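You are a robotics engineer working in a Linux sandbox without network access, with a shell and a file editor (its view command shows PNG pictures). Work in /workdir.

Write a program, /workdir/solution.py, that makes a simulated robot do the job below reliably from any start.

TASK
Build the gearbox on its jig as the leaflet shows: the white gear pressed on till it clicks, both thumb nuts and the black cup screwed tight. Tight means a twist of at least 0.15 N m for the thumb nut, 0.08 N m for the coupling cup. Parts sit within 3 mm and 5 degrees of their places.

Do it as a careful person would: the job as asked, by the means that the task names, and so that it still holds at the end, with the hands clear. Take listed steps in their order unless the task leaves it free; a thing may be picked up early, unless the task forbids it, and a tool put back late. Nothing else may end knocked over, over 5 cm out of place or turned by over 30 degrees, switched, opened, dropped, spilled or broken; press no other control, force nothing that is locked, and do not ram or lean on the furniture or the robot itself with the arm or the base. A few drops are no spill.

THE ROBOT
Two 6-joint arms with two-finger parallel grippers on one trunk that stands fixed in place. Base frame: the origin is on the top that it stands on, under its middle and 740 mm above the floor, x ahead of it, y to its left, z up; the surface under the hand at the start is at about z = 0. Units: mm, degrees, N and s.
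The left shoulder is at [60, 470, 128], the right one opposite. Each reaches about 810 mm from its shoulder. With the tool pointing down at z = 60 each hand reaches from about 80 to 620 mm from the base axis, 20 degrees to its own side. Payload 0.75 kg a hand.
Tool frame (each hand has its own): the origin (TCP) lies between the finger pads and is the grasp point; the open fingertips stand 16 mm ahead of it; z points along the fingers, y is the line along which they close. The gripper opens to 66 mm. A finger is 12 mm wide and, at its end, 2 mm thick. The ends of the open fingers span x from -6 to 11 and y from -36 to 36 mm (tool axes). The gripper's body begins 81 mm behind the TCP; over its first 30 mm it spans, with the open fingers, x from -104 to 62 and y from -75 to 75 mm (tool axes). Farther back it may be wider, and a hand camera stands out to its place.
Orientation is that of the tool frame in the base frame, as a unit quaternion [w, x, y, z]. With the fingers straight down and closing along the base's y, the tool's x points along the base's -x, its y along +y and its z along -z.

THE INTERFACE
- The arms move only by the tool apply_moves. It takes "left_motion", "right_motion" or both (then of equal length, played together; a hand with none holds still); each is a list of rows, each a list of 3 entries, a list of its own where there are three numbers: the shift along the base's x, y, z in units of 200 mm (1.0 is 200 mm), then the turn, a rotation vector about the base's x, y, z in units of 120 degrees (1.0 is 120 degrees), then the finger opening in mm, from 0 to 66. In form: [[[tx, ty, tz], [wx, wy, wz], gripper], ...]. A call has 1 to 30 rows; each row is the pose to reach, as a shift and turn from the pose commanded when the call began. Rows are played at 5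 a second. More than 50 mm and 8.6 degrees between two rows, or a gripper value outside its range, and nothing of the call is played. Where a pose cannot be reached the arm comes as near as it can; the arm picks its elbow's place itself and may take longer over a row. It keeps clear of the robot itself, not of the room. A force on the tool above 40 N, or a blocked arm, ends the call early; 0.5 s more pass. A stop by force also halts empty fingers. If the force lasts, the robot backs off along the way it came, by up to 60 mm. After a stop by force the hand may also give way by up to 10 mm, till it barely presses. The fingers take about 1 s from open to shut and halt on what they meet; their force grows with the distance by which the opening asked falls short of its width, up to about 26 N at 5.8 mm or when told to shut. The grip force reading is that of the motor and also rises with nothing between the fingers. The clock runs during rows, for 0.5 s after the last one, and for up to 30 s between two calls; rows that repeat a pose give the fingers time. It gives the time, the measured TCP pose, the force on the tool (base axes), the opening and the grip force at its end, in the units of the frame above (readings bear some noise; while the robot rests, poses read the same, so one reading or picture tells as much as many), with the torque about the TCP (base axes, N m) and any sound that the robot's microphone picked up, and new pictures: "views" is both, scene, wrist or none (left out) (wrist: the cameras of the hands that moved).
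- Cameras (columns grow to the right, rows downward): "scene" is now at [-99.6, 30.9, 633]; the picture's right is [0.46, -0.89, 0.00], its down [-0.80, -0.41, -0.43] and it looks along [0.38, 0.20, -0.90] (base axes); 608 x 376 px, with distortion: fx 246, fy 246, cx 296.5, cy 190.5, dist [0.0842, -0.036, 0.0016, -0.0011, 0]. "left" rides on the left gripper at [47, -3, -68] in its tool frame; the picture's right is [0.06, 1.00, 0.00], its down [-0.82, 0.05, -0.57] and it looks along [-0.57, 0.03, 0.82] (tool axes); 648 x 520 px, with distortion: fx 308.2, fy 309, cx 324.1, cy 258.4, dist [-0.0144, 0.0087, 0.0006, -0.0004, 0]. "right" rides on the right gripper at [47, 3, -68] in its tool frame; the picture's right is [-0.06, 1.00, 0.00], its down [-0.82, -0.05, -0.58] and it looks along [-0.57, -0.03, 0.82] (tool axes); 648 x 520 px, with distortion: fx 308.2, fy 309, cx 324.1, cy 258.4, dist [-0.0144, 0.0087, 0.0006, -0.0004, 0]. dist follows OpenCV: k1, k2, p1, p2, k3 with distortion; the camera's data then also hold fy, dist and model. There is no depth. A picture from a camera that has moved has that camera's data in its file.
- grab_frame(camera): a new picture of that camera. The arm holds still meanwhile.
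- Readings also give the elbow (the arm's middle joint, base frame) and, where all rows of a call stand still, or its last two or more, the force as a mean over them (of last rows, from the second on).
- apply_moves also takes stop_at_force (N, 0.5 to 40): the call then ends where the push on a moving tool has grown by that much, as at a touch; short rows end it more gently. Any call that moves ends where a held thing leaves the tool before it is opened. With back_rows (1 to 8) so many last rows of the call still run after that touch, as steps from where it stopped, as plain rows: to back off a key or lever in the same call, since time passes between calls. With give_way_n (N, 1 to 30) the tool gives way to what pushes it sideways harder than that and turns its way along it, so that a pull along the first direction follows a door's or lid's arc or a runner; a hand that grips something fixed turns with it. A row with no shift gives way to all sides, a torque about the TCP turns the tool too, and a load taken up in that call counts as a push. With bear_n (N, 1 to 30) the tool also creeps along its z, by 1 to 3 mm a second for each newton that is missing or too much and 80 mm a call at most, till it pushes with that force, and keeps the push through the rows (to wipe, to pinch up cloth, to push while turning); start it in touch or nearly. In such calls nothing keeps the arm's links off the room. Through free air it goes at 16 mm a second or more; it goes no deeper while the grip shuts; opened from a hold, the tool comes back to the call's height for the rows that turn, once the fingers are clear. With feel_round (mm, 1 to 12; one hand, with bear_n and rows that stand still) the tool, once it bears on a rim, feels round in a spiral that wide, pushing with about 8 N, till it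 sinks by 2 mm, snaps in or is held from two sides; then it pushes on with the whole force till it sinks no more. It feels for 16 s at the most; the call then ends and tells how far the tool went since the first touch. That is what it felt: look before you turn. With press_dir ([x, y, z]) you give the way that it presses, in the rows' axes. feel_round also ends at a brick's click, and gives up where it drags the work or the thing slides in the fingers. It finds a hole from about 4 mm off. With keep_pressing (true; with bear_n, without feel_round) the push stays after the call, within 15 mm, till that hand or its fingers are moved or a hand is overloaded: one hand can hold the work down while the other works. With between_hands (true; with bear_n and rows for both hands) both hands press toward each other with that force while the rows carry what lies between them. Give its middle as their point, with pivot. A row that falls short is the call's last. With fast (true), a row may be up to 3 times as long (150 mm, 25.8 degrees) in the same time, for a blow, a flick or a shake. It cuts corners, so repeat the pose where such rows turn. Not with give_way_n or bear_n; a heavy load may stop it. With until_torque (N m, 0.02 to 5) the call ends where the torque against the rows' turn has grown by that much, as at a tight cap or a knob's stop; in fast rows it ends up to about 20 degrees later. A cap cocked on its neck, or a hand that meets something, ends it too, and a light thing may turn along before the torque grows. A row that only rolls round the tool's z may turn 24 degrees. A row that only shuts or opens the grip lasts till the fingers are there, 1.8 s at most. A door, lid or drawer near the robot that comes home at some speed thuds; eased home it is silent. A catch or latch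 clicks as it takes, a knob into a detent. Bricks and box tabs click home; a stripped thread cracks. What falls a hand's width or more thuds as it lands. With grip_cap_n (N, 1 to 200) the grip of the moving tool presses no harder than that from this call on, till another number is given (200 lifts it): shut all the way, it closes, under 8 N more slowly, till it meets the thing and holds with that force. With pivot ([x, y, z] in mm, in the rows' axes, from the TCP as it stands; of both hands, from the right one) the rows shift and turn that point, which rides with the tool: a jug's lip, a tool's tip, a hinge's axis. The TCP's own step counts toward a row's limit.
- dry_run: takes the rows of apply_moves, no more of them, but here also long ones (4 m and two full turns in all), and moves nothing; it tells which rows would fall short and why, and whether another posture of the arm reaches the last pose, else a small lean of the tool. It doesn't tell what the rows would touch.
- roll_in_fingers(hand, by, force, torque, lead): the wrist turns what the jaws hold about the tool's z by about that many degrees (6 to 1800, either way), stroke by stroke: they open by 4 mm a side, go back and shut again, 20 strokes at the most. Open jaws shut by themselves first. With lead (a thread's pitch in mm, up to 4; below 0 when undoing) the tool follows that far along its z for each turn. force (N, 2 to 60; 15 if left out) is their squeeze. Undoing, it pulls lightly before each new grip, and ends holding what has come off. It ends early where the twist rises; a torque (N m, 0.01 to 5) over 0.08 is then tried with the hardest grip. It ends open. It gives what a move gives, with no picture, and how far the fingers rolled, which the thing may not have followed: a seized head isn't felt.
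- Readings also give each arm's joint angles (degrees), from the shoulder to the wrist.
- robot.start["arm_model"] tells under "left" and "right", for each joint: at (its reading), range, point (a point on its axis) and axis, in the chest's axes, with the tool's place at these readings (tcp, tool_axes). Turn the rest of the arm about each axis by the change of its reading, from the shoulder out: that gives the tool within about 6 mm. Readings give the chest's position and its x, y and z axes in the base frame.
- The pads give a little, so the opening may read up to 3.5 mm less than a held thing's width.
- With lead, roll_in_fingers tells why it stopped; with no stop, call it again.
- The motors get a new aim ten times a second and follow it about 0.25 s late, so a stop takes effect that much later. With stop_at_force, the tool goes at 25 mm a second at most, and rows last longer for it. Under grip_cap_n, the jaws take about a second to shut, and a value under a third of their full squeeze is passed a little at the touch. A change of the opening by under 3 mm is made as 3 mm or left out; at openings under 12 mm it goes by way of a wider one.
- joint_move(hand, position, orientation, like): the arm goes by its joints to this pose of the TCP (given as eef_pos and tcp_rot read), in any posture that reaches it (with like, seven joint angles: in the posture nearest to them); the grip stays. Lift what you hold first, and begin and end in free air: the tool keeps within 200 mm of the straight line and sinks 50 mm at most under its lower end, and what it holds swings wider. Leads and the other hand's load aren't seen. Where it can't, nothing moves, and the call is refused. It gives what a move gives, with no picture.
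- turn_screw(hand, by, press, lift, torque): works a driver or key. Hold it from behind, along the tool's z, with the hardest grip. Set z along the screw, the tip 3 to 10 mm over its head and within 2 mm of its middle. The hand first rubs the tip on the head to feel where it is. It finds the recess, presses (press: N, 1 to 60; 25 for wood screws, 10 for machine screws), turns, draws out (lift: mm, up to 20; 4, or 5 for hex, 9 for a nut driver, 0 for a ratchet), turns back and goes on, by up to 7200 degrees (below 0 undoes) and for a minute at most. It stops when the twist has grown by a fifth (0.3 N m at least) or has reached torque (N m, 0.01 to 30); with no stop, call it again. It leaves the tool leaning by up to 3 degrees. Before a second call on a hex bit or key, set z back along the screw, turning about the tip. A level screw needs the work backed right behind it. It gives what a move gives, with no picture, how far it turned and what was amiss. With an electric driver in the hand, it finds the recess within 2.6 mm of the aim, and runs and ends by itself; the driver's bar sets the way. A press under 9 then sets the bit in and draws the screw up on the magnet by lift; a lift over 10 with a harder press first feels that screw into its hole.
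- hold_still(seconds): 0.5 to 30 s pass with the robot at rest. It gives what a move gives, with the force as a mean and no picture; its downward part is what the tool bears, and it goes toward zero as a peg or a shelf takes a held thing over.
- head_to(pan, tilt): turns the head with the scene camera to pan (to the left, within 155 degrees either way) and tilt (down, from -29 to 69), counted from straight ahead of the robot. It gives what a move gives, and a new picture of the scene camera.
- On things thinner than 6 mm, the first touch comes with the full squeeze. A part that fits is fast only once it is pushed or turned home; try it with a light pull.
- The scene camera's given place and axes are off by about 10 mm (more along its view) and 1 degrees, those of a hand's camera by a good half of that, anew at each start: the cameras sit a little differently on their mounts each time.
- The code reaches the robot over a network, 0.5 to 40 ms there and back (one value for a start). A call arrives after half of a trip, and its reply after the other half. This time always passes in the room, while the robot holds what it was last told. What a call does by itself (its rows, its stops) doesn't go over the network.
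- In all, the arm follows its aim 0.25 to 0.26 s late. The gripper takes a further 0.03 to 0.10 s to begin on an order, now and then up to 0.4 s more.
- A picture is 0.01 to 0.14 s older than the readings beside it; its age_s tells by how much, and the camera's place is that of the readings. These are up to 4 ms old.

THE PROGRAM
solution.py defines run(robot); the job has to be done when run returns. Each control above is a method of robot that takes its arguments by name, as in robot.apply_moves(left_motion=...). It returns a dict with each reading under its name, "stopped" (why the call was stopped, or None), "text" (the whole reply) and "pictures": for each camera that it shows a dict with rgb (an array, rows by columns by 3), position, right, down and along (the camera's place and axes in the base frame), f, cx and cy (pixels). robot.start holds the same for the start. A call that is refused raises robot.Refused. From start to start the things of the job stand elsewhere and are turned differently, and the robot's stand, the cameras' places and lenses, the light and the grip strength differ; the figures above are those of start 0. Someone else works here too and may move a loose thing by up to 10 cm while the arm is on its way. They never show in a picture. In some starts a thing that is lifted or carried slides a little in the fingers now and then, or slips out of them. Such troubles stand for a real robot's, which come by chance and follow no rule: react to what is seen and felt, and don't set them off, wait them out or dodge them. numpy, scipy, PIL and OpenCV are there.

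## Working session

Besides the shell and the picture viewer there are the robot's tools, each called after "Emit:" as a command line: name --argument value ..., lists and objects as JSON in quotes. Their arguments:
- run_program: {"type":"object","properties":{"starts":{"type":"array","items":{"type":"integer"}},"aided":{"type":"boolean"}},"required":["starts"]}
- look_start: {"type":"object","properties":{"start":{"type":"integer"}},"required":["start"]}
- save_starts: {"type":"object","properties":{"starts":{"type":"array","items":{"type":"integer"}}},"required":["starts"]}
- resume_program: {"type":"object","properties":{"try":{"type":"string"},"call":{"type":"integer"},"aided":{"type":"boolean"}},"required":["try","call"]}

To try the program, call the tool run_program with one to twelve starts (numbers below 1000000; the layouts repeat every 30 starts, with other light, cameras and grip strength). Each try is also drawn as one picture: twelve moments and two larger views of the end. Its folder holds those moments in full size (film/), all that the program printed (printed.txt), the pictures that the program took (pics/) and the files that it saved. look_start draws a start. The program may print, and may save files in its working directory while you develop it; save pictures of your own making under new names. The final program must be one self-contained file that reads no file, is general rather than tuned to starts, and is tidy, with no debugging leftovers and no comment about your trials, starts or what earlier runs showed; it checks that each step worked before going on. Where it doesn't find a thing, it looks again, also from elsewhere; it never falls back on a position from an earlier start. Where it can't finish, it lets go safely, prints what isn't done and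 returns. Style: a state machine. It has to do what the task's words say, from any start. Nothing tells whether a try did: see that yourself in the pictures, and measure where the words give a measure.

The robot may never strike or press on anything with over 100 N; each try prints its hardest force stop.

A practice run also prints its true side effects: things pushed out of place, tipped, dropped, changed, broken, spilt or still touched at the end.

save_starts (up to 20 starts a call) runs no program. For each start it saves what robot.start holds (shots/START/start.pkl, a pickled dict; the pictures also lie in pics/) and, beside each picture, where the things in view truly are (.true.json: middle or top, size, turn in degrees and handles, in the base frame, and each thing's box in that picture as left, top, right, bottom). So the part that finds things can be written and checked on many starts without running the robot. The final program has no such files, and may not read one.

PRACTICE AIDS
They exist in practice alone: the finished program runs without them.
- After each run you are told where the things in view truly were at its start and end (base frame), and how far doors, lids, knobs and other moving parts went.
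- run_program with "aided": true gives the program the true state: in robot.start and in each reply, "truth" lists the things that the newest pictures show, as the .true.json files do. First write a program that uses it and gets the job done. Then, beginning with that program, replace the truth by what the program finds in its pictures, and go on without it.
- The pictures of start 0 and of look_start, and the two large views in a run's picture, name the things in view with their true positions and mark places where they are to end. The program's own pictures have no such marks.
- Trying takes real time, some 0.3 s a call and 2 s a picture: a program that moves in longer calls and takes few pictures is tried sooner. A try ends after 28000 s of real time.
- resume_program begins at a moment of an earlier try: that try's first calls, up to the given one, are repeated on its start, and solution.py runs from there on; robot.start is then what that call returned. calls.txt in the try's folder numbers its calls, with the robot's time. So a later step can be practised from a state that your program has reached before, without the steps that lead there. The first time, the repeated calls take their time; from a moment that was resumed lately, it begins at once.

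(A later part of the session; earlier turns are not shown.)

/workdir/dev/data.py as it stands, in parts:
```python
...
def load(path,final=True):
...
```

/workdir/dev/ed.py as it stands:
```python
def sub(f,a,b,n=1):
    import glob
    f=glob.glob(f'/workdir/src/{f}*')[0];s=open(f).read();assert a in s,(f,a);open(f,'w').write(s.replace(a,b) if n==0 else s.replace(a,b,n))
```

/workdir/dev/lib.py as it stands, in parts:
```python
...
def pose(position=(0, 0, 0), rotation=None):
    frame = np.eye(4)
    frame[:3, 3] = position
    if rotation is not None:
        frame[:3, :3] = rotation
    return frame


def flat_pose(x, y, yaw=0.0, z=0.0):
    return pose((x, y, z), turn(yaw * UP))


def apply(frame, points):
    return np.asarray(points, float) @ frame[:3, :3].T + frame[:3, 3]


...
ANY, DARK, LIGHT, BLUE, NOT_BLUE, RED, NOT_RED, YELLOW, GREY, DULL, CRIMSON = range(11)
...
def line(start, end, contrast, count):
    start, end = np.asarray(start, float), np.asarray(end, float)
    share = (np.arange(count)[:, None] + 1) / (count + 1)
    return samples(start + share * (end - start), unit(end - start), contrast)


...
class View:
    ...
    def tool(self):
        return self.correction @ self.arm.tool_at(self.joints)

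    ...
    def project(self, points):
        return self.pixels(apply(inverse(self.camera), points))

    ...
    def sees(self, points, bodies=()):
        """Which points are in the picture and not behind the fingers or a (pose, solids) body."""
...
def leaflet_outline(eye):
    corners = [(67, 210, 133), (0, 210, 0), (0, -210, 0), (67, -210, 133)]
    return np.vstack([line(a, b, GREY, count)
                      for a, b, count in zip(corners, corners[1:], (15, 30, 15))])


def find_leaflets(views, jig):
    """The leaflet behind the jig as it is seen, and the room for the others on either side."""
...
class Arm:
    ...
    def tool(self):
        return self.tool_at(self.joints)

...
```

```bash
cd /workdir && cat dev/t16.py dev/build.py dev/dbg.py dev/fake.py && ls dev && cat dev/lib.py
```

```text
import sys;sys.path.insert(0,'dev')
from data import *
import lib
for r in sys.argv[1:]:
    d=pickle.load(open(f'runs/{r}/log.pkl','rb'));d['views']=[v for v in d['views'] if v['tag'].startswith('survey')];pickle.dump(d,open(f'/tmp/{r}.pkl','wb'));d=load(f'/tmp/{r}.pkl');V=d['V']
    t=[t for v in V for t in v.truth if t['name']=='gearbox leaflet'][0];L=d['W']@flat_pose(*t['centre'][:2],t['yaw']+90)@pose((-96.5,0,0))
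    out=[];lib.say=lambda *a:out.append(a[-1]);t0=time.time()
    P=find_leaflets(V,d['jig'])[0][0];print(r[9:],gap_between(L,P)[[0,1,5]].round(1),round(out[0],2),int(time.time()-t0),end=' | ',flush=True)
    if r=='033_start16': print('third',apply(inverse(d['jig']),V[7].on_plane([(448,100)],0)))
import sys,glob,re
# usage: build.py [exp file | final]
arg=sys.argv[1] if len(sys.argv)>1 else None
parts=[open(f).read().rstrip('\n') for f in sorted(glob.glob('/workdir/src/*.py'))]
s='\n\n\n'.join(parts)+'\n'
lib=s+'\n'+open('/workdir/dev/dbg.py').read()
open('/workdir/dev/lib.py','w').write(lib)
if arg=='final':
    s=''.join(l for l in s.splitlines(True) if '#DBG' not in l);open('/workdir/solution.py','w').write(s)
elif arg: open('/workdir/solution.py','w').write(lib+'\n'+'\n'.join(open(a).read() for a in sys.argv[1:]))
compile(open('/workdir/solution.py').read(),'solution.py','exec')
import pickle, time
LOG, VIEWS, TAG = [], [], ['']
np.set_printoptions(precision=2, suppress=True, linewidth=170)
def dump(robot, **extra):
    for v in VIEWS:
        if 'rgb' in v['pic']:
            v['pic'] = dict(v['pic']); v['pic']['png'] = cv2.imencode('.png', v['pic'].pop('rgb'))[1]
    pickle.dump(dict(log=LOG, views=VIEWS, start=robot.start, **extra), open('log.pkl', 'wb'))
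NAMES={'bearing':'sealed bearing','input shaft':'input shaft','output shaft':'geared output shaft','bridge':'bearing bridge','spacer':'gear spacer','thumb nut':'thumb nut','white gear':'drive gear','cup':'coupling cup'}
LIMIT=[2300];OUT=[];FIRST=[0];STATES={};START=[None]
def say(*a):
    if not OUT: OUT.append(open('out.txt','w'))
    print(f'[{len(LOG)+FIRST[0]}]',*[round(float(x),2) if isinstance(x,float) else x for x in a],file=OUT[0],flush=True)
def record(arm):
    r=arm.reply;LOG.append(dict(side=arm.side,cmd=arm.command,q=arm.joints,tool=arm.tool,reply={k:v for k,v in r.items() if k not in("pictures","truth")}))
    odd=[l[:160] for l in r['text'].splitlines() if ': [' not in l and not l.startswith(('left_','right_','time','stops so')) and 'torque grew' not in l]
    if odd: say('  !!',odd)
def note(job,state):
    TAG[0]=f'{state.__name__} {job.step.name}';say('##',TAG[0],LOG[-1]['reply']['time'] if LOG else 0)
    if LOG and LOG[-1]['reply']['time']>LIMIT[0]: job.visits.update({getattr(job,n):99 for n in 'pick search fit check recover set_down'.split()})
    P=lambda p:p and (p.kind.name,p.pose.copy(),p.support)
    STATES[len(LOG)+FIRST[0]]=dict(state=state.__name__,arms={a.side:(a.base,a.offsets,a.mount,a.command.copy(),a.opening,a.heard) for a in(job.left,job.right)},arm=job.arm.side,jig=job.jig,steps=len(job.steps),
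        loose=[P(p) for p in job.loose],fitted=[P(p) for p in job.fitted],part=P(job.part),index=[k for k,p in enumerate(job.loose) if p is job.part],stands=[s[0] for s in job.stands],held=job.held,fastened=job.fastened)
def keep(fit):
    if hasattr(fit,'outline'): VIEWS[-1].setdefault('fits',[]).append((fit.outline_for.__name__,[inverse(v.correction)@fit.pose for v in fit.views]))
def versus(job,part):
    tr=START[0].get('truth');c=apply(part.pose,UP*part.kind.height/2);head=(part.kind.name,c.round(),round(tilt_of(part.pose)),round(part.support,2))
    if not tr: return head
    s=[t for t in tr if t['name']=='input shaft'][0]['centre'];W=job.jig@pose((75-s[0],225-s[1],0))
    for v in VIEWS[::-1]:
        T=[t for t in v['truth'] or [] if t['name']==NAMES[part.kind.name]]
        t=min(T,key=lambda t:norm(apply(W,t['centre'])-c),default=None)
        if t and (norm(apply(W,t['centre'])-c)<25 or part.kind not in(BEARING,NUT)): return (*head,'| err',(c-apply(W,t['centre'])).round(1),'tilt',t['tilt'],t['foot_top_z'],'' if v is VIEWS[-1] else 'old')
    return (*head,'| NO TRUTH')
RESUME=None
def debug(robot):
    START[0]=robot.start
    if RESUME:
        d=pickle.load(open(f'/workdir/runs/{RESUME[0]}/log.pkl','rb'));s=d['states'][RESUME[1]];FIRST[0]=RESUME[1];now=robot.start;robot.start=START[0]=d['start']
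    job=Job(robot)
    if RESUME:
        K={st.kind.name:st.kind for st in STEPS};P=lambda p:p and Part(K[p[0]],*p[1:])
        for a in(job.left,job.right):
            a.read(now);a.base,a.offsets,a.mount,a.command,a.opening,a.heard=s['arms'][a.side]
        job.arm=getattr(job,s['arm']);job.jig=s['jig'];job.surveyed=True;job.steps=job.steps[-s['steps']:];job.loose=[P(p) for p in s['loose']];job.fitted=[P(p) for p in s['fitted']]
        job.part=job.loose[s['index'][0]] if s['index'] else P(s['part']);job.stands=[(f,STAND_SOLIDS) for f in s['stands']];job.held=s['held'];job.fastened=s['fastened'];job.survey=getattr(job,RESUME[2] if len(RESUME)>2 else s['state'])
    try: job.run()
    finally: say('END',time.process_time());dump(robot,cal=(job.jig,job.left.offsets,job.left.mount),right=(job.right.base,job.right.offsets,job.right.mount),states=STATES,first=FIRST[0])
TORQUES=[]
def torques():
    s=' '.join(f'{q-TORQUES[0][0]:.0f}:{100*t:.0f}' for q,t in TORQUES);TORQUES.clear();return s
import sys;sys.path.insert(0,'/workdir/dev')
import lib,os
from layouts import *
os.makedirs(f'/tmp/f{sys.argv[1]}',exist_ok=True);os.chdir(f'/tmp/f{sys.argv[1]}')
BY={v:k for k,v in NAMES.items()}
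class Fake:
    class Refused(Exception): pass
    def __init__(s,i):
        s.start=pickle.load(open(f'/workdir/shots/{i}/start.pkl','rb'));s.start.pop('truth',None);s.cmd={};s.gap={'left':66,'right':66};s.t=0;s.worst={};s.q={}
        for side in s.gap: a=Arm(s,side);s.cmd[side]=forward(side,a.command)
    def apply_moves(s,left_motion=None,right_motion=None,**o):
        side='left' if left_motion else 'right';rows=left_motion or right_motion;T0=prev=s.cmd[side];job=s.job;assert len(rows)<=30
        for sh,w,g in rows:
            T=pose(T0[:3,3]+200*np.array(sh),turn(120*np.array(w))@T0[:3,:3]);d=gap_between(prev,T);k=3 if o.get('fast') else 1
            assert norm(d[:3])<50*k and norm(d[3:])<8.6*k and 0<=g<=66,(d,g,TAG);prev=T;q=backward(side,T)
            m=min(69.9-q[1],177-q[2],q[2]-12,125-q[4],q[4]-7,174-abs(q[5]),110-abs(q[3]))
            if m<0: s.worst[side,TAG[0],'joint']=q.round()
            if job.surveyed:
                pts=apply(forward(side,q+sag(q)),hand_points(g));c=distances(pts,ROBOT_BODIES+s.walls).min()
                if c<3: s.worst[side,TAG[0],'room']=min(round(c),s.worst.get((side,TAG[0],'room'),9))
        if 'bear_n' in o: T=shifted(T,-4*UP)
        s.cmd[side]=T;s.gap[side]=g or (job.step.kind.width if side==job.arm.side and 'screw' not in TAG[0] or side=='left' else 39);s.t+=len(rows)*.2+.5
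        r=dict(stopped='torque grew' if 'until_torque' in o else None,text='',time=s.t,pictures=s.start['pictures'],left_moment=[0,0,0.3],right_moment=[0,0,0])
        if 'until_torque' in o:
            s.n=getattr(s,'n',0)+1
            pass
        for sd in s.gap:
            q=backward(sd,s.cmd[sd]);q=q+sag(q+sag(q));T=forward(sd,q);x,y,z,w=Rotation.from_matrix(T[:3,:3]).as_quat()
            r.update({sd+'_eef_pos':T[:3,3],sd+'_tcp_rot':[w,x,y,z],sd+'_joint angles':np.insert(q*np.where(MIRRORED&(sd=='left'),-1,1),2,0),sd+'_finger_gap':s.gap[sd],sd+'_wrist_force':[0,0,0]})
        return r
class F:
    def __init__(s,p): s.pose,s.support,s.share,s.x,s.evidence=p,.9,1,np.zeros(7),50
for i in (map(int,sys.argv[1:])):
    T=layout(i);sh=[t for t in T if t['name']=='input shaft'][0]['centre'];J=pose((sh[0]-75,sh[1]-225,0))
    parts=[Part(KINDS[t['name']],KINDS[t['name']].resting(np.array(t['centre']),t['yaw']+90,33*(t['tilt']>9),t['foot_top_z'][0]*(t['tilt']<9))) for t in T if t['name'] in KINDS]
    if len(parts)<12: parts.append(Part(SPACER,pose((508,-45,0))))
    class Cal:
        def __init__(s,a,j): s.jig,s.sights,s.fingers,s.misses,s.x=J,[1]*5,1,abs,0
        add_fingers=add_sight=add_jig=lambda s,v:True
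    lib.Calibration=Cal;lib.find_jig=lambda v:F(J);lib.Fit=lambda *a:F(J);lib.fit_part=lambda v,k,g,*a,**kw:F(g);lib.find_parts=lambda k,*a,**kw:[p for p in parts if p.kind is k]
    LOG.clear();VIEWS.clear();OUT.clear();rb=Fake(i);START[0]=rb.start;job=rb.job=Job(rb);t0=time.time()
    rb.walls=[(flat_pose(*t['centre'][:2],t['yaw']+90),[Solid(np.vstack([grid((-96,96),(-210,210),[0]),grid((38,96),(-210,210),[265])]))]) for t in T if 'leaflet' in t['name']]
    op=job.left.bear
    def bear(*a,**k): op(*a,**k);job.left.heard="snap"
    job.left.bear=bear
    import io,contextlib;b=io.StringIO()
    with contextlib.redirect_stdout(b): job.run()
    L=open('out.txt').read().splitlines();rel=[(L[k-1].split('set_down ')[1].rsplit(' ',1)[0]) for k,l in enumerate(L) if ' down ' in l and 'set_down' in L[k-1]]
    print(i,len(LOG),int(rb.t),int(time.time()-t0),b.getvalue().replace('The gearbox is built.\n','ok')[-200:],rel,rb.worst,flush=True)
an3.py
an_settle.py
ba2.pkl
ba2.py
base0.py
build.py
calls.py
cover.py
crops.py
crops2.py
crowd.py
data.py
dbg.py
dimfit.py
dimfit2.py
dims.py
e30.py
ed.py
exp1.py
exp2.py
exp3.py
exp4.py
exp5.py
exp_common.py
exp_settle.py
exp_survey.py
exp_two.py
fake.py
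findtest.py
fing.py
from.sh
geo.py
held.pkl
heldfits_i0.pkl
heldfits_i1.pkl
heldlib.py
heldset.py
ins.py
kin1.py
kin2.py
layouts.py
lib.py
mont.py
moved.py
none.py
nuts.pkl
o.sh
ortho.py
pic.py
resid.py
right23.pkl
sagfit.py
scr.py
seedtest.py
sf.py
show.py
showheld.py
side.py
stiff.py
strokes.py
t1.py
t10.py
t11.py
t12.py
t13.py
t14.py
t15.py
t16.py
t2.py
t3.py
t4.py
t5.py
t6.py
t7.py
t8.py
t9.py
tq.py
txt.py
from collections import Counter

import cv2
import numpy as np
from scipy.spatial import ConvexHull
from scipy.spatial.transform import Rotation


# ---------------------------------------------------------------- geometry

UP = np.array([0.0, 0.0, 1.0])
inverse = np.linalg.inv
norm = np.linalg.norm


def turn(vector):
    """Rotation matrix of a rotation vector in degrees."""
    return cv2.Rodrigues(np.radians(np.asarray(vector, float)))[0]


def turn_vector(matrix):
    return Rotation.from_matrix(matrix).as_rotvec(degrees=True)


def pose(position=(0, 0, 0), rotation=None):
    frame = np.eye(4)
    frame[:3, 3] = position
    if rotation is not None:
        frame[:3, :3] = rotation
    return frame


def flat_pose(x, y, yaw=0.0, z=0.0):
    return pose((x, y, z), turn(yaw * UP))


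def apply(frame, points):
    return np.asarray(points, float) @ frame[:3, :3].T + frame[:3, 3]


def shifted(frame, by):
    return pose(by) @ frame


def gap_between(start, end):
    """The shift and the turn from one pose to another."""
    return np.r_[end[:3, 3] - start[:3, 3], turn_vector(end[:3, :3] @ start[:3, :3].T)]


def unit(vector):
    return vector / max(norm(vector), 1e-9)


def wrap(angle):
    return (angle + 180) % 360 - 180


def heading(vector):
    return np.degrees(np.arctan2(vector[1], vector[0]))


def direction(angle):
    return np.array([np.cos(np.radians(angle)), np.sin(np.radians(angle)), 0.0])


def swing(start, end):
    """Rotation vector of the shortest turn from one direction to another."""
    axis = np.cross(start, end)
    return unit(axis) * np.degrees(np.arctan2(norm(axis), np.dot(start, end)))


def tilt_of(frame):
    return norm(swing(UP, frame[:3, 2]))


def upright(frame):
    """Whether the frame's z is about plumb, either way up."""
    return abs(frame[2, 2]) > 0.99


def pointing_down(yaw, lean=(0, 0, 0)):
    """Tool axes with the camera looking toward yaw, leaned by a rotation vector."""
    return turn(lean) @ turn(yaw * UP) @ np.diag([-1.0, 1.0, -1.0])


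def lean_toward(bearing, angle):
    """The lean that swings the fingertips toward a bearing."""
    return -angle * direction(bearing + 90)


def grid(*axes):
    return np.stack(np.meshgrid(*axes, indexing="ij"), -1).reshape(-1, len(axes)).astype(float)


def jacobian(function, x, step=1e-3):
    base = function(x)
    return base, np.stack([(function(x + step * e) - base) / step for e in np.eye(len(x))], -1)


class Solid:
    """A convex body, kept as its corners and its bounding planes."""

    def __init__(self, corners):
        self.corners = np.asarray(corners, float)
        self.planes = np.unique(ConvexHull(self.corners).equations.round(5), axis=0)

    def distance(self, points):
        """How far each point is outside, at least."""
        return (points @ self.planes[:, :3].T + self.planes[:, 3]).max(1)

    def hides(self, points, eye):
        """Which points have this body between them and the eye."""
        start = points @ self.planes[:, :3].T + self.planes[:, 3]
        slope = eye @ self.planes[:, :3].T + self.planes[:, 3] - start
        crossing = -start / np.where(abs(slope) < 1e-9, 1e-9, slope)
        enter = np.where(slope < 0, crossing, 0).max(1).clip(0)
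        leave = np.where(slope >= 0, crossing, 1).min(1).clip(None, 1)
        return (leave - enter) * norm(eye - points, axis=1) > 0.5


def box(x, y, z):
    return Solid(grid(x, y, z))


def cylinder(radius, bottom, top, at=(0, 0)):
    rim = [np.add(at, radius * direction(a)[:2]) for a in range(0, 360, 20)]
    return Solid([(*p, z) for p in rim for z in (bottom, top)])


def distances(points, bodies):
    """How far each point is from the nearest of some (pose, solids) bodies."""
    return np.min([solid.distance(apply(inverse(frame), points))
                   for frame, solids in bodies for solid in solids], axis=0)


def skyline(points, bodies, margin):
    """The height of the bodies under each point, each ringed by a margin and a slope."""
    top = np.zeros(len(points))
    for frame, solids in bodies:
        for solid in solids:
            heights = apply(frame, solid.corners)[:, 2]
            level = apply(inverse(frame), points * (1, 1, 0) + heights.mean() * UP)
            top = np.maximum(top, heights.max() - 1.5 * (solid.distance(level) - margin).clip(0))
    return top


# ---------------------------------------------------------------- pictures and outlines
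# An outline is an array with a row for each sample: point, tangent and contrast.
# Seen from the camera, the inside lies to the left of the tangent.

ANY, DARK, LIGHT, BLUE, NOT_BLUE, RED, NOT_RED, YELLOW, GREY, DULL, CRIMSON = range(11)
CONTRASTS = np.array([
    [0, 0, 0], [0.5, 0.5, 0.3], [-0.5, -0.5, -0.3], [1.2, 0, -0.8], [-1.2, 0, 0.8],
    [-1.3, 1.3, 0], [1.3, -1.3, 0], [-0.4, -0.4, 1.5], [1.2, 0, -1.2], [1.2, -0.3, -0.3],
    [-0.85, 1.3, 0],
], np.float32)
FAINTEST_EDGE = 7.0
TIP = 15.5
PAD_X = 3.0


def samples(points, tangents, contrast):
    return np.column_stack([points, np.broadcast_to(tangents, np.shape(points)),
                            np.full(len(points), contrast)])


def line(start, end, contrast, count):
    start, end = np.asarray(start, float), np.asarray(end, float)
< truncated lines 367-1780 >
...sp_pose(self.part, axes), 25), OPEN)
        if not self.look_closely():
            print(f"{self.step.name}: the part isn't where it was")
            return self.search
        self.grasp(min(grasp_axes(self.part), key=lambda other: norm(other - axes)), opening)
        arm.move(shifted(arm.tool, 20 * UP), step=8)
        self.check_hold(arm.look())
        return self.carry_on()

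    def set_down(self):
        """Lays the held part on a free spot, as upright as it can, for the left hand to take."""
        arm, kind, held = self.arm, self.part.kind, self.held
        spots = grid(np.arange(170, 400, 15), np.arange(-60, 500, 15), [6])
        room = distances(spots, self.things() + ROBOT_BODIES).clip(None, kind.radius + 45)
        strain = sum(abs(norm(spots - SHOULDERS[side], axis=1) - 400).clip(120)
                     for side in (arm.side, "left"))
        merit = room - 0.5 * strain - 0.05 * norm(spots - arm.tool[:3, 3], axis=1)
        pitch = min(range(-STEEPEST, STEEPEST + 1),
                    key=lambda pitch: tilt_of(pitched(0, pitch) @ held[:3, :3]))
        edges = np.linspace(kind.corners, np.roll(kind.corners, 2, 0), 9).reshape(-1, 3)
        outside = np.vstack([apply(held, kind.corners), hand_points(kind.width)])
        options = []
        for rank, spot in enumerate(spots[np.argsort(-merit)[:12]]):
            obstacles = self.obstacles(spot)
            for yaw in range(0, 360, 15):
                tool = pose(spot, pitched(yaw, pitch))
                tool = shifted(tool, (0.7 - apply(tool, outside)[:, 2].min()) * UP)
                crowding = max(0.0, 25 - distances(apply(tool @ held, edges), obstacles).min())
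                cost = awkwardness(arm, tool, kind.width + 16, obstacles)
                options.append((cost + 0.5 * crowding + 0.2 * rank, tool))
        tool = cheapest(options, "there is no room to lay the part down")
        say(" down", arm.stance(tool), tool[:3, 3], tilt_of(tool @ held))  #DBG
        self.travel(shifted(tool, 8 * UP))
        arm.settle(shifted(tool, 4 * UP), 1.5, tries=3)
        arm.dip(apply(arm.tool, TIP * UP)[2] - apply(tool, TIP * UP)[2])
        self.let_go()
        if not upright(self.part.pose):
            return self.search
        self.part.pose = kind.resting(self.part.spot, heading(self.part.pose[:3, 0]))
        self.loose.append(self.part)
        return self.pick

    def fit(self):
        """Carries the part over its seat, feels it through each gate and lets go."""
        arm, step, seat = self.left, self.step, self.seat
        yaw = cheapest(self.seating(), "the hand doesn't get at the seat")
        widening = 0.4 * min(self.visits[self.fit] - 1, 3)

        def over(height):
            return carrying(step.kind, self.held, shifted(seat, height * UP), yaw)

        def height():
            return (arm.tool @ self.held - seat)[2, 3]

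        def feel(reach, rows):
            arm.scribble(seat[:3, 3], self.held[:3, 3], reach, rows)
            say(" scr ", gap_between(seat, arm.tool @ self.held)[:3], arm.force)  #DBG
            if step.kind in (INPUT_SHAFT, OUTPUT_SHAFT):
                self.check_hold(arm.look())
                if tilt_of(arm.tool @ self.held) > 7:
                    raise Setback("the shaft has swung in the fingers")

        self.travel(over(step.gates[0][0] + 10))
        arm.settle(over(step.gates[0][0] + 7), 2.0, tries=3)
        view = self.look_at_jig()
        self.check_hold(view)
        if tilt_of(view.tool @ self.held) > 8:
            return self.carry_on()
        seat = inverse(view.correction) @ seat
        for entry, through in step.gates:
            if height() > entry + 2:
                twist = 0.3 if step.kind is BRIDGE else 2
                arm.settle(over(entry + 2.5), 0.7, self.held[:3, 3], twist, tries=5)
                say(" over", entry, gap_between(seat, arm.tool @ self.held)[:3])  #DBG
                arm.dip(3.5)
                say(" dip ", gap_between(seat, arm.tool @ self.held)[:3], arm.force)  #DBG
            for reach in (1.0, 1.6, 2.2, 2.8):
                if height() > max(through, entry - 3):
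                    feel(reach + widening, 20)
            for reach in (0, 0, 0.8, 1.4):
                if through < height() < entry - 3:
                    feel(reach, 12)
            if height() > max(through + 1, entry - 6):
                raise Setback("the part doesn't go down")
        self.let_go()
        return self.check

    def check(self):
        """Sees from two sides whether the part sits in its place."""
        arm, step, seat, kind = self.left, self.step, self.seat, self.step.kind
        axes = pointing_down(arm.stance(arm.tool)[3])
        arm.move(pose(seat[:3, 3] + (kind.height + 60) * UP, axes), opening=OPEN)
        views = [self.look_at_jig()]
        self.travel(viewpoint(arm, seat[:3, 3], pitched(-20, 20), 175))
        views.append(self.look_at_jig())
        fit = best_of(fit_part(views, kind, shifted(seat, lift * UP), (2, 2, 3), (5, 5, 0.5),
                               bodies=self.things())
                      for lift in np.arange(0, step.gates[0][0] + 2, 2.5))
        offset, tilt = (fit.pose - seat)[:3, 3], tilt_of(fit.pose)
        aside, high = norm(offset[:2]), offset[2]
        say(" check", offset, tilt, fit.support, *versus(self, Part(kind, fit.pose))); keep(fit)  #DBG
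        if fit.support < 0.57:
            print(f"{step.name}: the part isn't at its seat")
            return self.search
        self.part.pose = fit.pose
        in_line = aside < 2 and tilt < 9 and high < step.gates[-1][1] + 2
        home = in_line and high < 1.4 and (tilt < 3 or kind not in (BEARING, BRIDGE))
        if home and (self.fastened or not (step.pitch or kind is GEAR)):
            return self.advance
        if in_line and step.pitch:
            return self.screw
        if in_line and kind in (GEAR, BEARING) and (self.fastened or self.visits["presses"] < 2):
            return self.press
        print(f"{step.name}: {high:.1f} mm high, {aside:.1f} mm aside, {tilt:.0f} degrees askew")
        self.visits["presses"] = 0
        self.loose.append(self.part)
        return self.pick

    def advance(self):
        """Counts the step as done."""
        self.fitted.append(Part(self.step.kind, self.seat))
        self.steps.pop(0)
        self.part, self.fastened, self.left.heard = None, False, ""
        self.visits, self.tried = Counter(), []
        return self.pick if self.steps else None

    def press(self):
        """Pushes the part home with the fingertips: a bearing lightly, the gear till it clicks."""
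        arm, kind, tips = self.left, self.step.kind, (4, 0, TIP)

        def over(height):
            axes = pointing_down(-90)
            return pose(apply(self.seat, (kind.height + height) * UP) - axes @ tips, axes)

        self.visits["presses"] += 1
        self.travel(over(14), 20)
        arm.settle(over(6), 0.8, tips, 3)
        for force in (8, 14, 20, 24, 28, 32) if kind is GEAR else (5, 10):
            if "snap" not in arm.heard:
                arm.bear(over(1.5), force, tips)
                say(" press", force, gap_between(over(0), arm.tool), arm.force, arm.heard)  #DBG
        arm.bear(over(3), 0, tips, rows=3)
        arm.move(over(25), step=10)
        self.fastened = "snap" in arm.heard
        return self.check

    def screw(self):
        """Turns the part down its thread, stroke by stroke, till it withstands the torque."""
        arm, step, kind = self.left, self.step, self.step.kind
        height = self.part.pose[2, 3] - self.seat[2, 3]
        axes = pointing_down(heading(self.seat[:3, 3] - SHOULDERS["left"]) + 155)

        def wound_back(height):
            tips = apply(self.seat, (max(height, 0) + kind.tips_at) * UP)
            return pose(tips - axes @ (PAD_X, 0, TIP), axes)

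        if kind is CUP:
            self.hold_gear()
        self.travel(wound_back(height + kind.height), kind.width + 12)
        arm.settle(wound_back(height + kind.height), 2, twist=5, tries=3)
        self.fastened, resisted = False, False
        for _ in range(16):
            arm.settle(wound_back(height), 1.4, twist=5, tries=4)
            arm.grip(0, 20 if kind is CUP and not resisted else 200)
            if not kind.fills(arm.gap):
                raise Setback("the fingers have missed the part")
            near = resisted or height < 1.6 * step.pitch
            firm = near and arm.tighten(step.torque, 8 if resisted else 4)
            self.fastened, resisted = firm and resisted, firm
            if near: say(" proof", firm, torques())  #DBG
            if not firm:
                start = arm.joints[5]  #DBG
                arm.twist(140 - arm.joints[5], step.pitch, not near, until_torque=1.4 * step.torque)
                height -= step.pitch * (arm.joints[5] + 155) / 360
                resisted = bool(arm.reply["stopped"])
                say(" stroke", arm.joints[5] - start, height, arm.gap, apply(inverse(self.seat) @ arm.tool, (PAD_X, 0, TIP)), arm.torque, arm.force, resisted, arm.heard, arm.reply["right_finger_gap"])  #DBG
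                if resisted:
                    arm.tighten(step.torque, 8)
                    say(" tight", torques())  #DBG
            arm.grip(kind.width + 7)
            if self.fastened:
                break
            arm.twist(-155 - arm.joints[5], fast=True)
        arm.move(shifted(arm.tool, 45 * UP), step=8)
        self.free_gear()
        return self.check

    def recover(self):
        """Backs off after a setback and goes on from what is still in hand."""
        arm = self.arm
        if self.held is not None and not self.part.kind.fills(arm.gap):
            self.part.pose, self.held = self.part.kind.resting(arm.tool[:3, 3]), None
        if self.held is None:
            arm.grip(min(max(arm.opening, arm.gap + 8), OPEN))
        arm.move(shifted(arm.tool, 30 * UP), step=8)
        if not self.surveyed:
            return self.survey
        if self.held is not None:
            return self.carry_on()
        self.free_gear()
        at_seat = (arm is self.left and self.part and self.part not in self.loose
                   and norm((self.part.pose - self.seat)[:2, 3]) < 15)
        return self.check if at_seat else self.search

    def finish(self):
        """Lays down what is still held, takes the hands clear and tells what is left."""
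        endings = [self.set_down] * (self.held is not None) + [self.free_gear] * self.surveyed
        for ending in [*endings, lambda: self.travel(PARKED[self.arm.side])]:
            try:
                ending()
            except (Setback, self.robot.Refused) as setback:
                print(setback)
        left = ", ".join(step.name for step in self.steps)
        print(f"Not done: {left}" if left else "The gearbox is built.")


def run(robot):
    return debug(robot)  #DBG
    Job(robot).run()

import pickle, time
LOG, VIEWS, TAG = [], [], ['']
np.set_printoptions(precision=2, suppress=True, linewidth=170)
def dump(robot, **extra):
    for v in VIEWS:
        if 'rgb' in v['pic']:
            v['pic'] = dict(v['pic']); v['pic']['png'] = cv2.imencode('.png', v['pic'].pop('rgb'))[1]
    pickle.dump(dict(log=LOG, views=VIEWS, start=robot.start, **extra), open('log.pkl', 'wb'))
NAMES={'bearing':'sealed bearing','input shaft':'input shaft','output shaft':'geared output shaft','bridge':'bearing bridge','spacer':'gear spacer','thumb nut':'thumb nut','white gear':'drive gear','cup':'coupling cup'}
LIMIT=[2300];OUT=[];FIRST=[0];STATES={};START=[None]
def say(*a):
    if not OUT: OUT.append(open('out.txt','w'))
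    print(f'[{len(LOG)+FIRST[0]}]',*[round(float(x),2) if isinstance(x,float) else x for x in a],file=OUT[0],flush=True)
def record(arm):
    r=arm.reply;LOG.append(dict(side=arm.side,cmd=arm.command,q=arm.joints,tool=arm.tool,reply={k:v for k,v in r.items() if k not in("pictures","truth")}))
    odd=[l[:160] for l in r['text'].splitlines() if ': [' not in l and not l.startswith(('left_','right_','time','stops so')) and 'torque grew' not in l]
    if odd: say('  !!',odd)
def note(job,state):
    TAG[0]=f'{state.__name__} {job.step.name}';say('##',TAG[0],LOG[-1]['reply']['time'] if LOG else 0)
    if LOG and LOG[-1]['reply']['time']>LIMIT[0]: job.visits.update({getattr(job,n):99 for n in 'pick search fit check recover set_down'.split()})
    P=lambda p:p and (p.kind.name,p.pose.copy(),p.support)
    STATES[len(LOG)+FIRST[0]]=dict(state=state.__name__,arms={a.side:(a.base,a.offsets,a.mount,a.command.copy(),a.opening,a.heard) for a in(job.left,job.right)},arm=job.arm.side,jig=job.jig,steps=len(job.steps),
        loose=[P(p) for p in job.loose],fitted=[P(p) for p in job.fitted],part=P(job.part),index=[k for k,p in enumerate(job.loose) if p is job.part],stands=[s[0] for s in job.stands],held=job.held,fastened=job.fastened)
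def keep(fit):
    if hasattr(fit,'outline'): VIEWS[-1].setdefault('fits',[]).append((fit.outline_for.__name__,[inverse(v.correction)@fit.pose for v in fit.views]))
def versus(job,part):
    tr=START[0].get('truth');c=apply(part.pose,UP*part.kind.height/2);head=(part.kind.name,c.round(),round(tilt_of(part.pose)),round(part.support,2))
    if not tr: return head
    s=[t for t in tr if t['name']=='input shaft'][0]['centre'];W=job.jig@pose((75-s[0],225-s[1],0))
    for v in VIEWS[::-1]:
        T=[t for t in v['truth'] or [] if t['name']==NAMES[part.kind.name]]
        t=min(T,key=lambda t:norm(apply(W,t['centre'])-c),default=None)
        if t and (norm(apply(W,t['centre'])-c)<25 or part.kind not in(BEARING,NUT)): return (*head,'| err',(c-apply(W,t['centre'])).round(1),'tilt',t['tilt'],t['foot_top_z'],'' if v is VIEWS[-1] else 'old')
    return (*head,'| NO TRUTH')
RESUME=None
def debug(robot):
    START[0]=robot.start
    if RESUME:
        d=pickle.load(open(f'/workdir/runs/{RESUME[0]}/log.pkl','rb'));s=d['states'][RESUME[1]];FIRST[0]=RESUME[1];now=robot.start;robot.start=START[0]=d['start']
    job=Job(robot)
    if RESUME:
        K={st.kind.name:st.kind for st in STEPS};P=lambda p:p and Part(K[p[0]],*p[1:])
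        for a in(job.left,job.right):
            a.read(now);a.base,a.offsets,a.mount,a.command,a.opening,a.heard=s['arms'][a.side]
        job.arm=getattr(job,s['arm']);job.jig=s['jig'];job.surveyed=True;job.steps=job.steps[-s['steps']:];job.loose=[P(p) for p in s['loose']];job.fitted=[P(p) for p in s['fitted']]
        job.part=job.loose[s['index'][0]] if s['index'] else P(s['part']);job.stands=[(f,STAND_SOLIDS) for f in s['stands']];job.held=s['held'];job.fastened=s['fastened'];job.survey=getattr(job,RESUME[2] if len(RESUME)>2 else s['state'])
    try: job.run()
    finally: say('END',time.process_time());dump(robot,cal=(job.jig,job.left.offsets,job.left.mount),right=(job.right.base,job.right.offsets,job.right.mount),states=STATES,first=FIRST[0])
TORQUES=[]
def torques():
    s=' '.join(f'{q-TORQUES[0][0]:.0f}:{100*t:.0f}' for q,t in TORQUES);TORQUES.clear();return s
```

```bash
cd /workdir && export OMP_NUM_THREADS=1 && cat dev/data.py | head -30 && cat > dev/t17.py <<'E'
import sys;sys.path.insert(0,'dev')
from data import *
import lib
r=sys.argv[1]
d=load(f'/tmp/{r}.pkl');V=d['V']
t=[t for v in V for t in v.truth if t['name']=='gearbox leaflet'][0];L=d['W']@flat_pose(*t['centre'][:2],t['yaw']+90)@pose((-96.5,0,0))
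print(t)
lib.say=lambda *a:None
P=find_leaflets(V,d['jig'])[0][0]
ims=[]
for v in V:
    if v.arm.side!='left' : continue
    im=v.rgb.copy();n=0
    for F,c in((L,(0,255,0)),(P,(255,0,0))):
        p=apply(F,leaflet_outline(None)[:,:3]);s=v.sees(p);n+=s.sum()
        for q in v.project(p[s]): cv2.circle(im,tuple(np.int32(q.round())),2,c,-1)
    cv2.putText(im,str(round(v.tool[2,3])),(10,500),0,1,(255,0,0),2)
    if n>30: ims.append(cv2.resize(im,(486,390),interpolation=cv2.INTER_AREA))
ims=ims[:6]
while len(ims)%3: ims.append(ims[0]*0)
cv2.imwrite('v/a.png',np.vstack([np.hstack(ims[k:k+3]) for k in range(0,len(ims),3)])[...,::-1])
E
python dev/t17.py 033_start9
```

```text
import pickle,glob,sys,os
sys.path.insert(0,'/workdir/dev')
from lib import *
from mont import mont
class FakeRobot:
    def __init__(s,start): s.start=start
def load(path,final=True):
    d=pickle.load(open(path if path.endswith('.pkl') else f'/workdir/runs/{path}/log.pkl','rb'))
    arms={}
    for side in('left','right'):
        arms[side]=Arm(FakeRobot(d['start']),side)
    if d.get('cal') is not None:
        d['jig'],arms['left'].offsets,arms['left'].mount=d['cal']
    vs=[]
    for v in d['views']:
        p=dict(v['pic']);p['rgb']=cv2.imdecode(p['png'],1)
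        arm=arms[v['side']]
        if not final or v['side']=='right':
            arm=Arm(FakeRobot(d['start']),v['side']);arm.base,arm.offsets,arm.mount=v['cal']
        w=View(arm,p,v['q'],v['gap']);w.tag=v['tag'];w.truth=v['truth'];w.call=v['call'];w.extra=v
        vs.append(w)
    d['V']=vs;d['arms']=arms
    tr=d['start'].get('truth')
    if tr and 'jig' in d:
        s=[t for t in tr if t['name']=='input shaft'][0]['centre'];d['W']=d['jig']@pose((75-s[0],225-s[1],0))
    return d
def bgr(v): return v.rgb[...,::-1].copy()
KINDS={'sealed bearing':BEARING,'input shaft':INPUT_SHAFT,'geared output shaft':OUTPUT_SHAFT,'bearing bridge':BRIDGE,'gear spacer':SPACER,'thumb nut':NUT,'drive gear':GEAR,'coupling cup':CUP}
def draw(v,o,P,half=60,sc=4,hits=None,c=None):
    px=v.project(apply(P,o[:,:3]));c=(px.min(0)+px.max(0))/2 if c is None else c
{'name': 'gearbox leaflet', 'centre': [619.0, 170.0, 133.0], 'size': [420.0, 193.0, 265.0], 'yaw': -90.0, 'tilt': 0, 'foot_top_z': [0.0, 265.0]}
```

View /workdir/v/a.png

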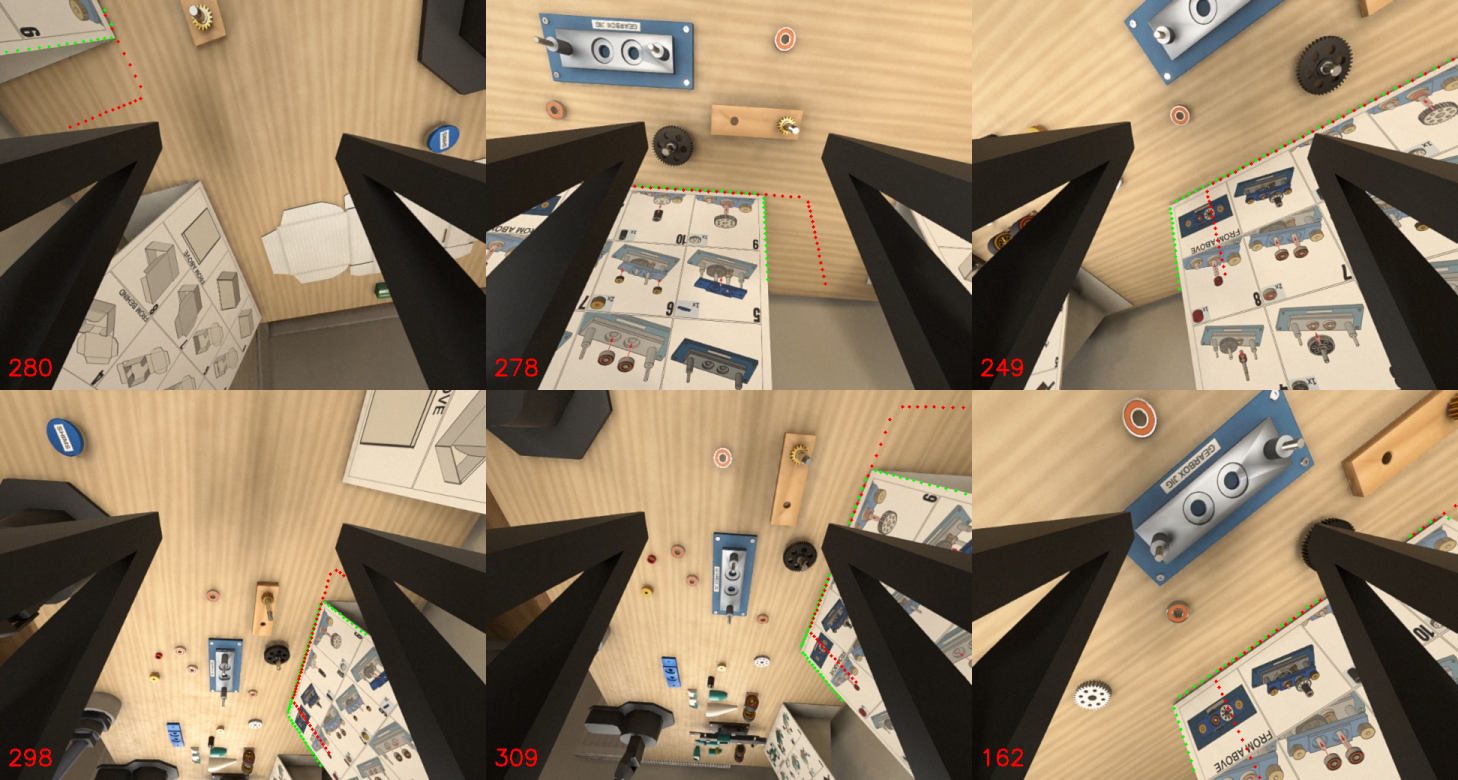

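```bash
cd /workdir && export OMP_NUM_THREADS=1 && python - <<'E'
import sys;sys.path.insert(0,'dev')
from ed import sub
sub('20','GREY, DULL, CRIMSON = range(11)','GREY, DULL, CRIMSON, PALE = range(12)')
sub('20','    [-0.85, 1.3, 0],\n','    [-0.85, 1.3, 0], [0.3, 0, -1.5],\n')
sub('30','line(a, b, GREY, count)','line(a, b, PALE, count)')
E
python dev/build.py; sed -i "s#^    d=pickle.load(open(f'runs/{r}/log.pkl','rb'));d\['views'\]=\(.*\);pickle.dump(d,open(f'/tmp/{r}.pkl','wb'));d=load#    if not os.path.exists(f'/tmp/{r}.pkl'): d=pickle.load(open(f'runs/{r}/log.pkl','rb'));d['views']=\1;pickle.dump(d,open(f'/tmp/{r}.pkl','wb'))\n    d=load#" dev/t16.py; (python dev/t16.py $(ls runs | grep 033_) > /tmp/a.txt 2>&1 &  python dev/t16.py $(ls runs | grep 032_) > /tmp/b.txt 2>&1; wait); cat /tmp/a.txt; echo; cat /tmp/b.txt
```

```text
11 [ 1.4  0.2 -0.2] 0.72 1 | 12 [ 1.1  0.3 -0.1] 0.94 2 | 16 [ 2.5  0.4 -0.2] 0.86 1 | third [[170.59 425.37   0.  ]]
18 [ 0.1 -0.1  0.4] 0.71 1 | 19 [ 1.5  0.  -0.1] 0.88 1 | 20 [ 1.  -0.1  0.4] 0.95 1 | 22 [ 1.8 -1.3  0.3] 0.77 1 | 25 [ 0.8  0.1 -0. ] 0.92 1 | 26 [ 1.4  0.7 -0. ] 0.93 1 | 27 [ 0.7  0.4 -0.1] 0.86 2 | 29 [0.9 0.6 0.1] 0.98 1 | 9 [ 1.6  0.4 -0.1] 0.92 1 | 
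1 [ 1.   0.2 -0.2] 0.91 2 | 11 [ 1.9  0.1 -0.2] 0.63 1 | 12 [ 0.5  0.3 -0.1] 0.95 2 | 15 [1.5 0.2 0. ] 0.91 1 | 16 [ 1.1  0.8 -0.2] 0.92 1 | 17 [ 2.  -0.8  0. ] 0.78 1 | 18 [ 0.1 -0.2  0.3] 0.66 1 | 23 [0.8 0.8 0. ] 0.93 1 | 28 [ 0.6 -0.2  0.4] 0.69 2 | 3 [ 1.6 -0.5  0.5] 0.94 1 | 4 [ 1.5 -0.  -0. ] 0.97 1 | 6 [ 1.2  0.1 -0. ] 0.95 1 | 
```

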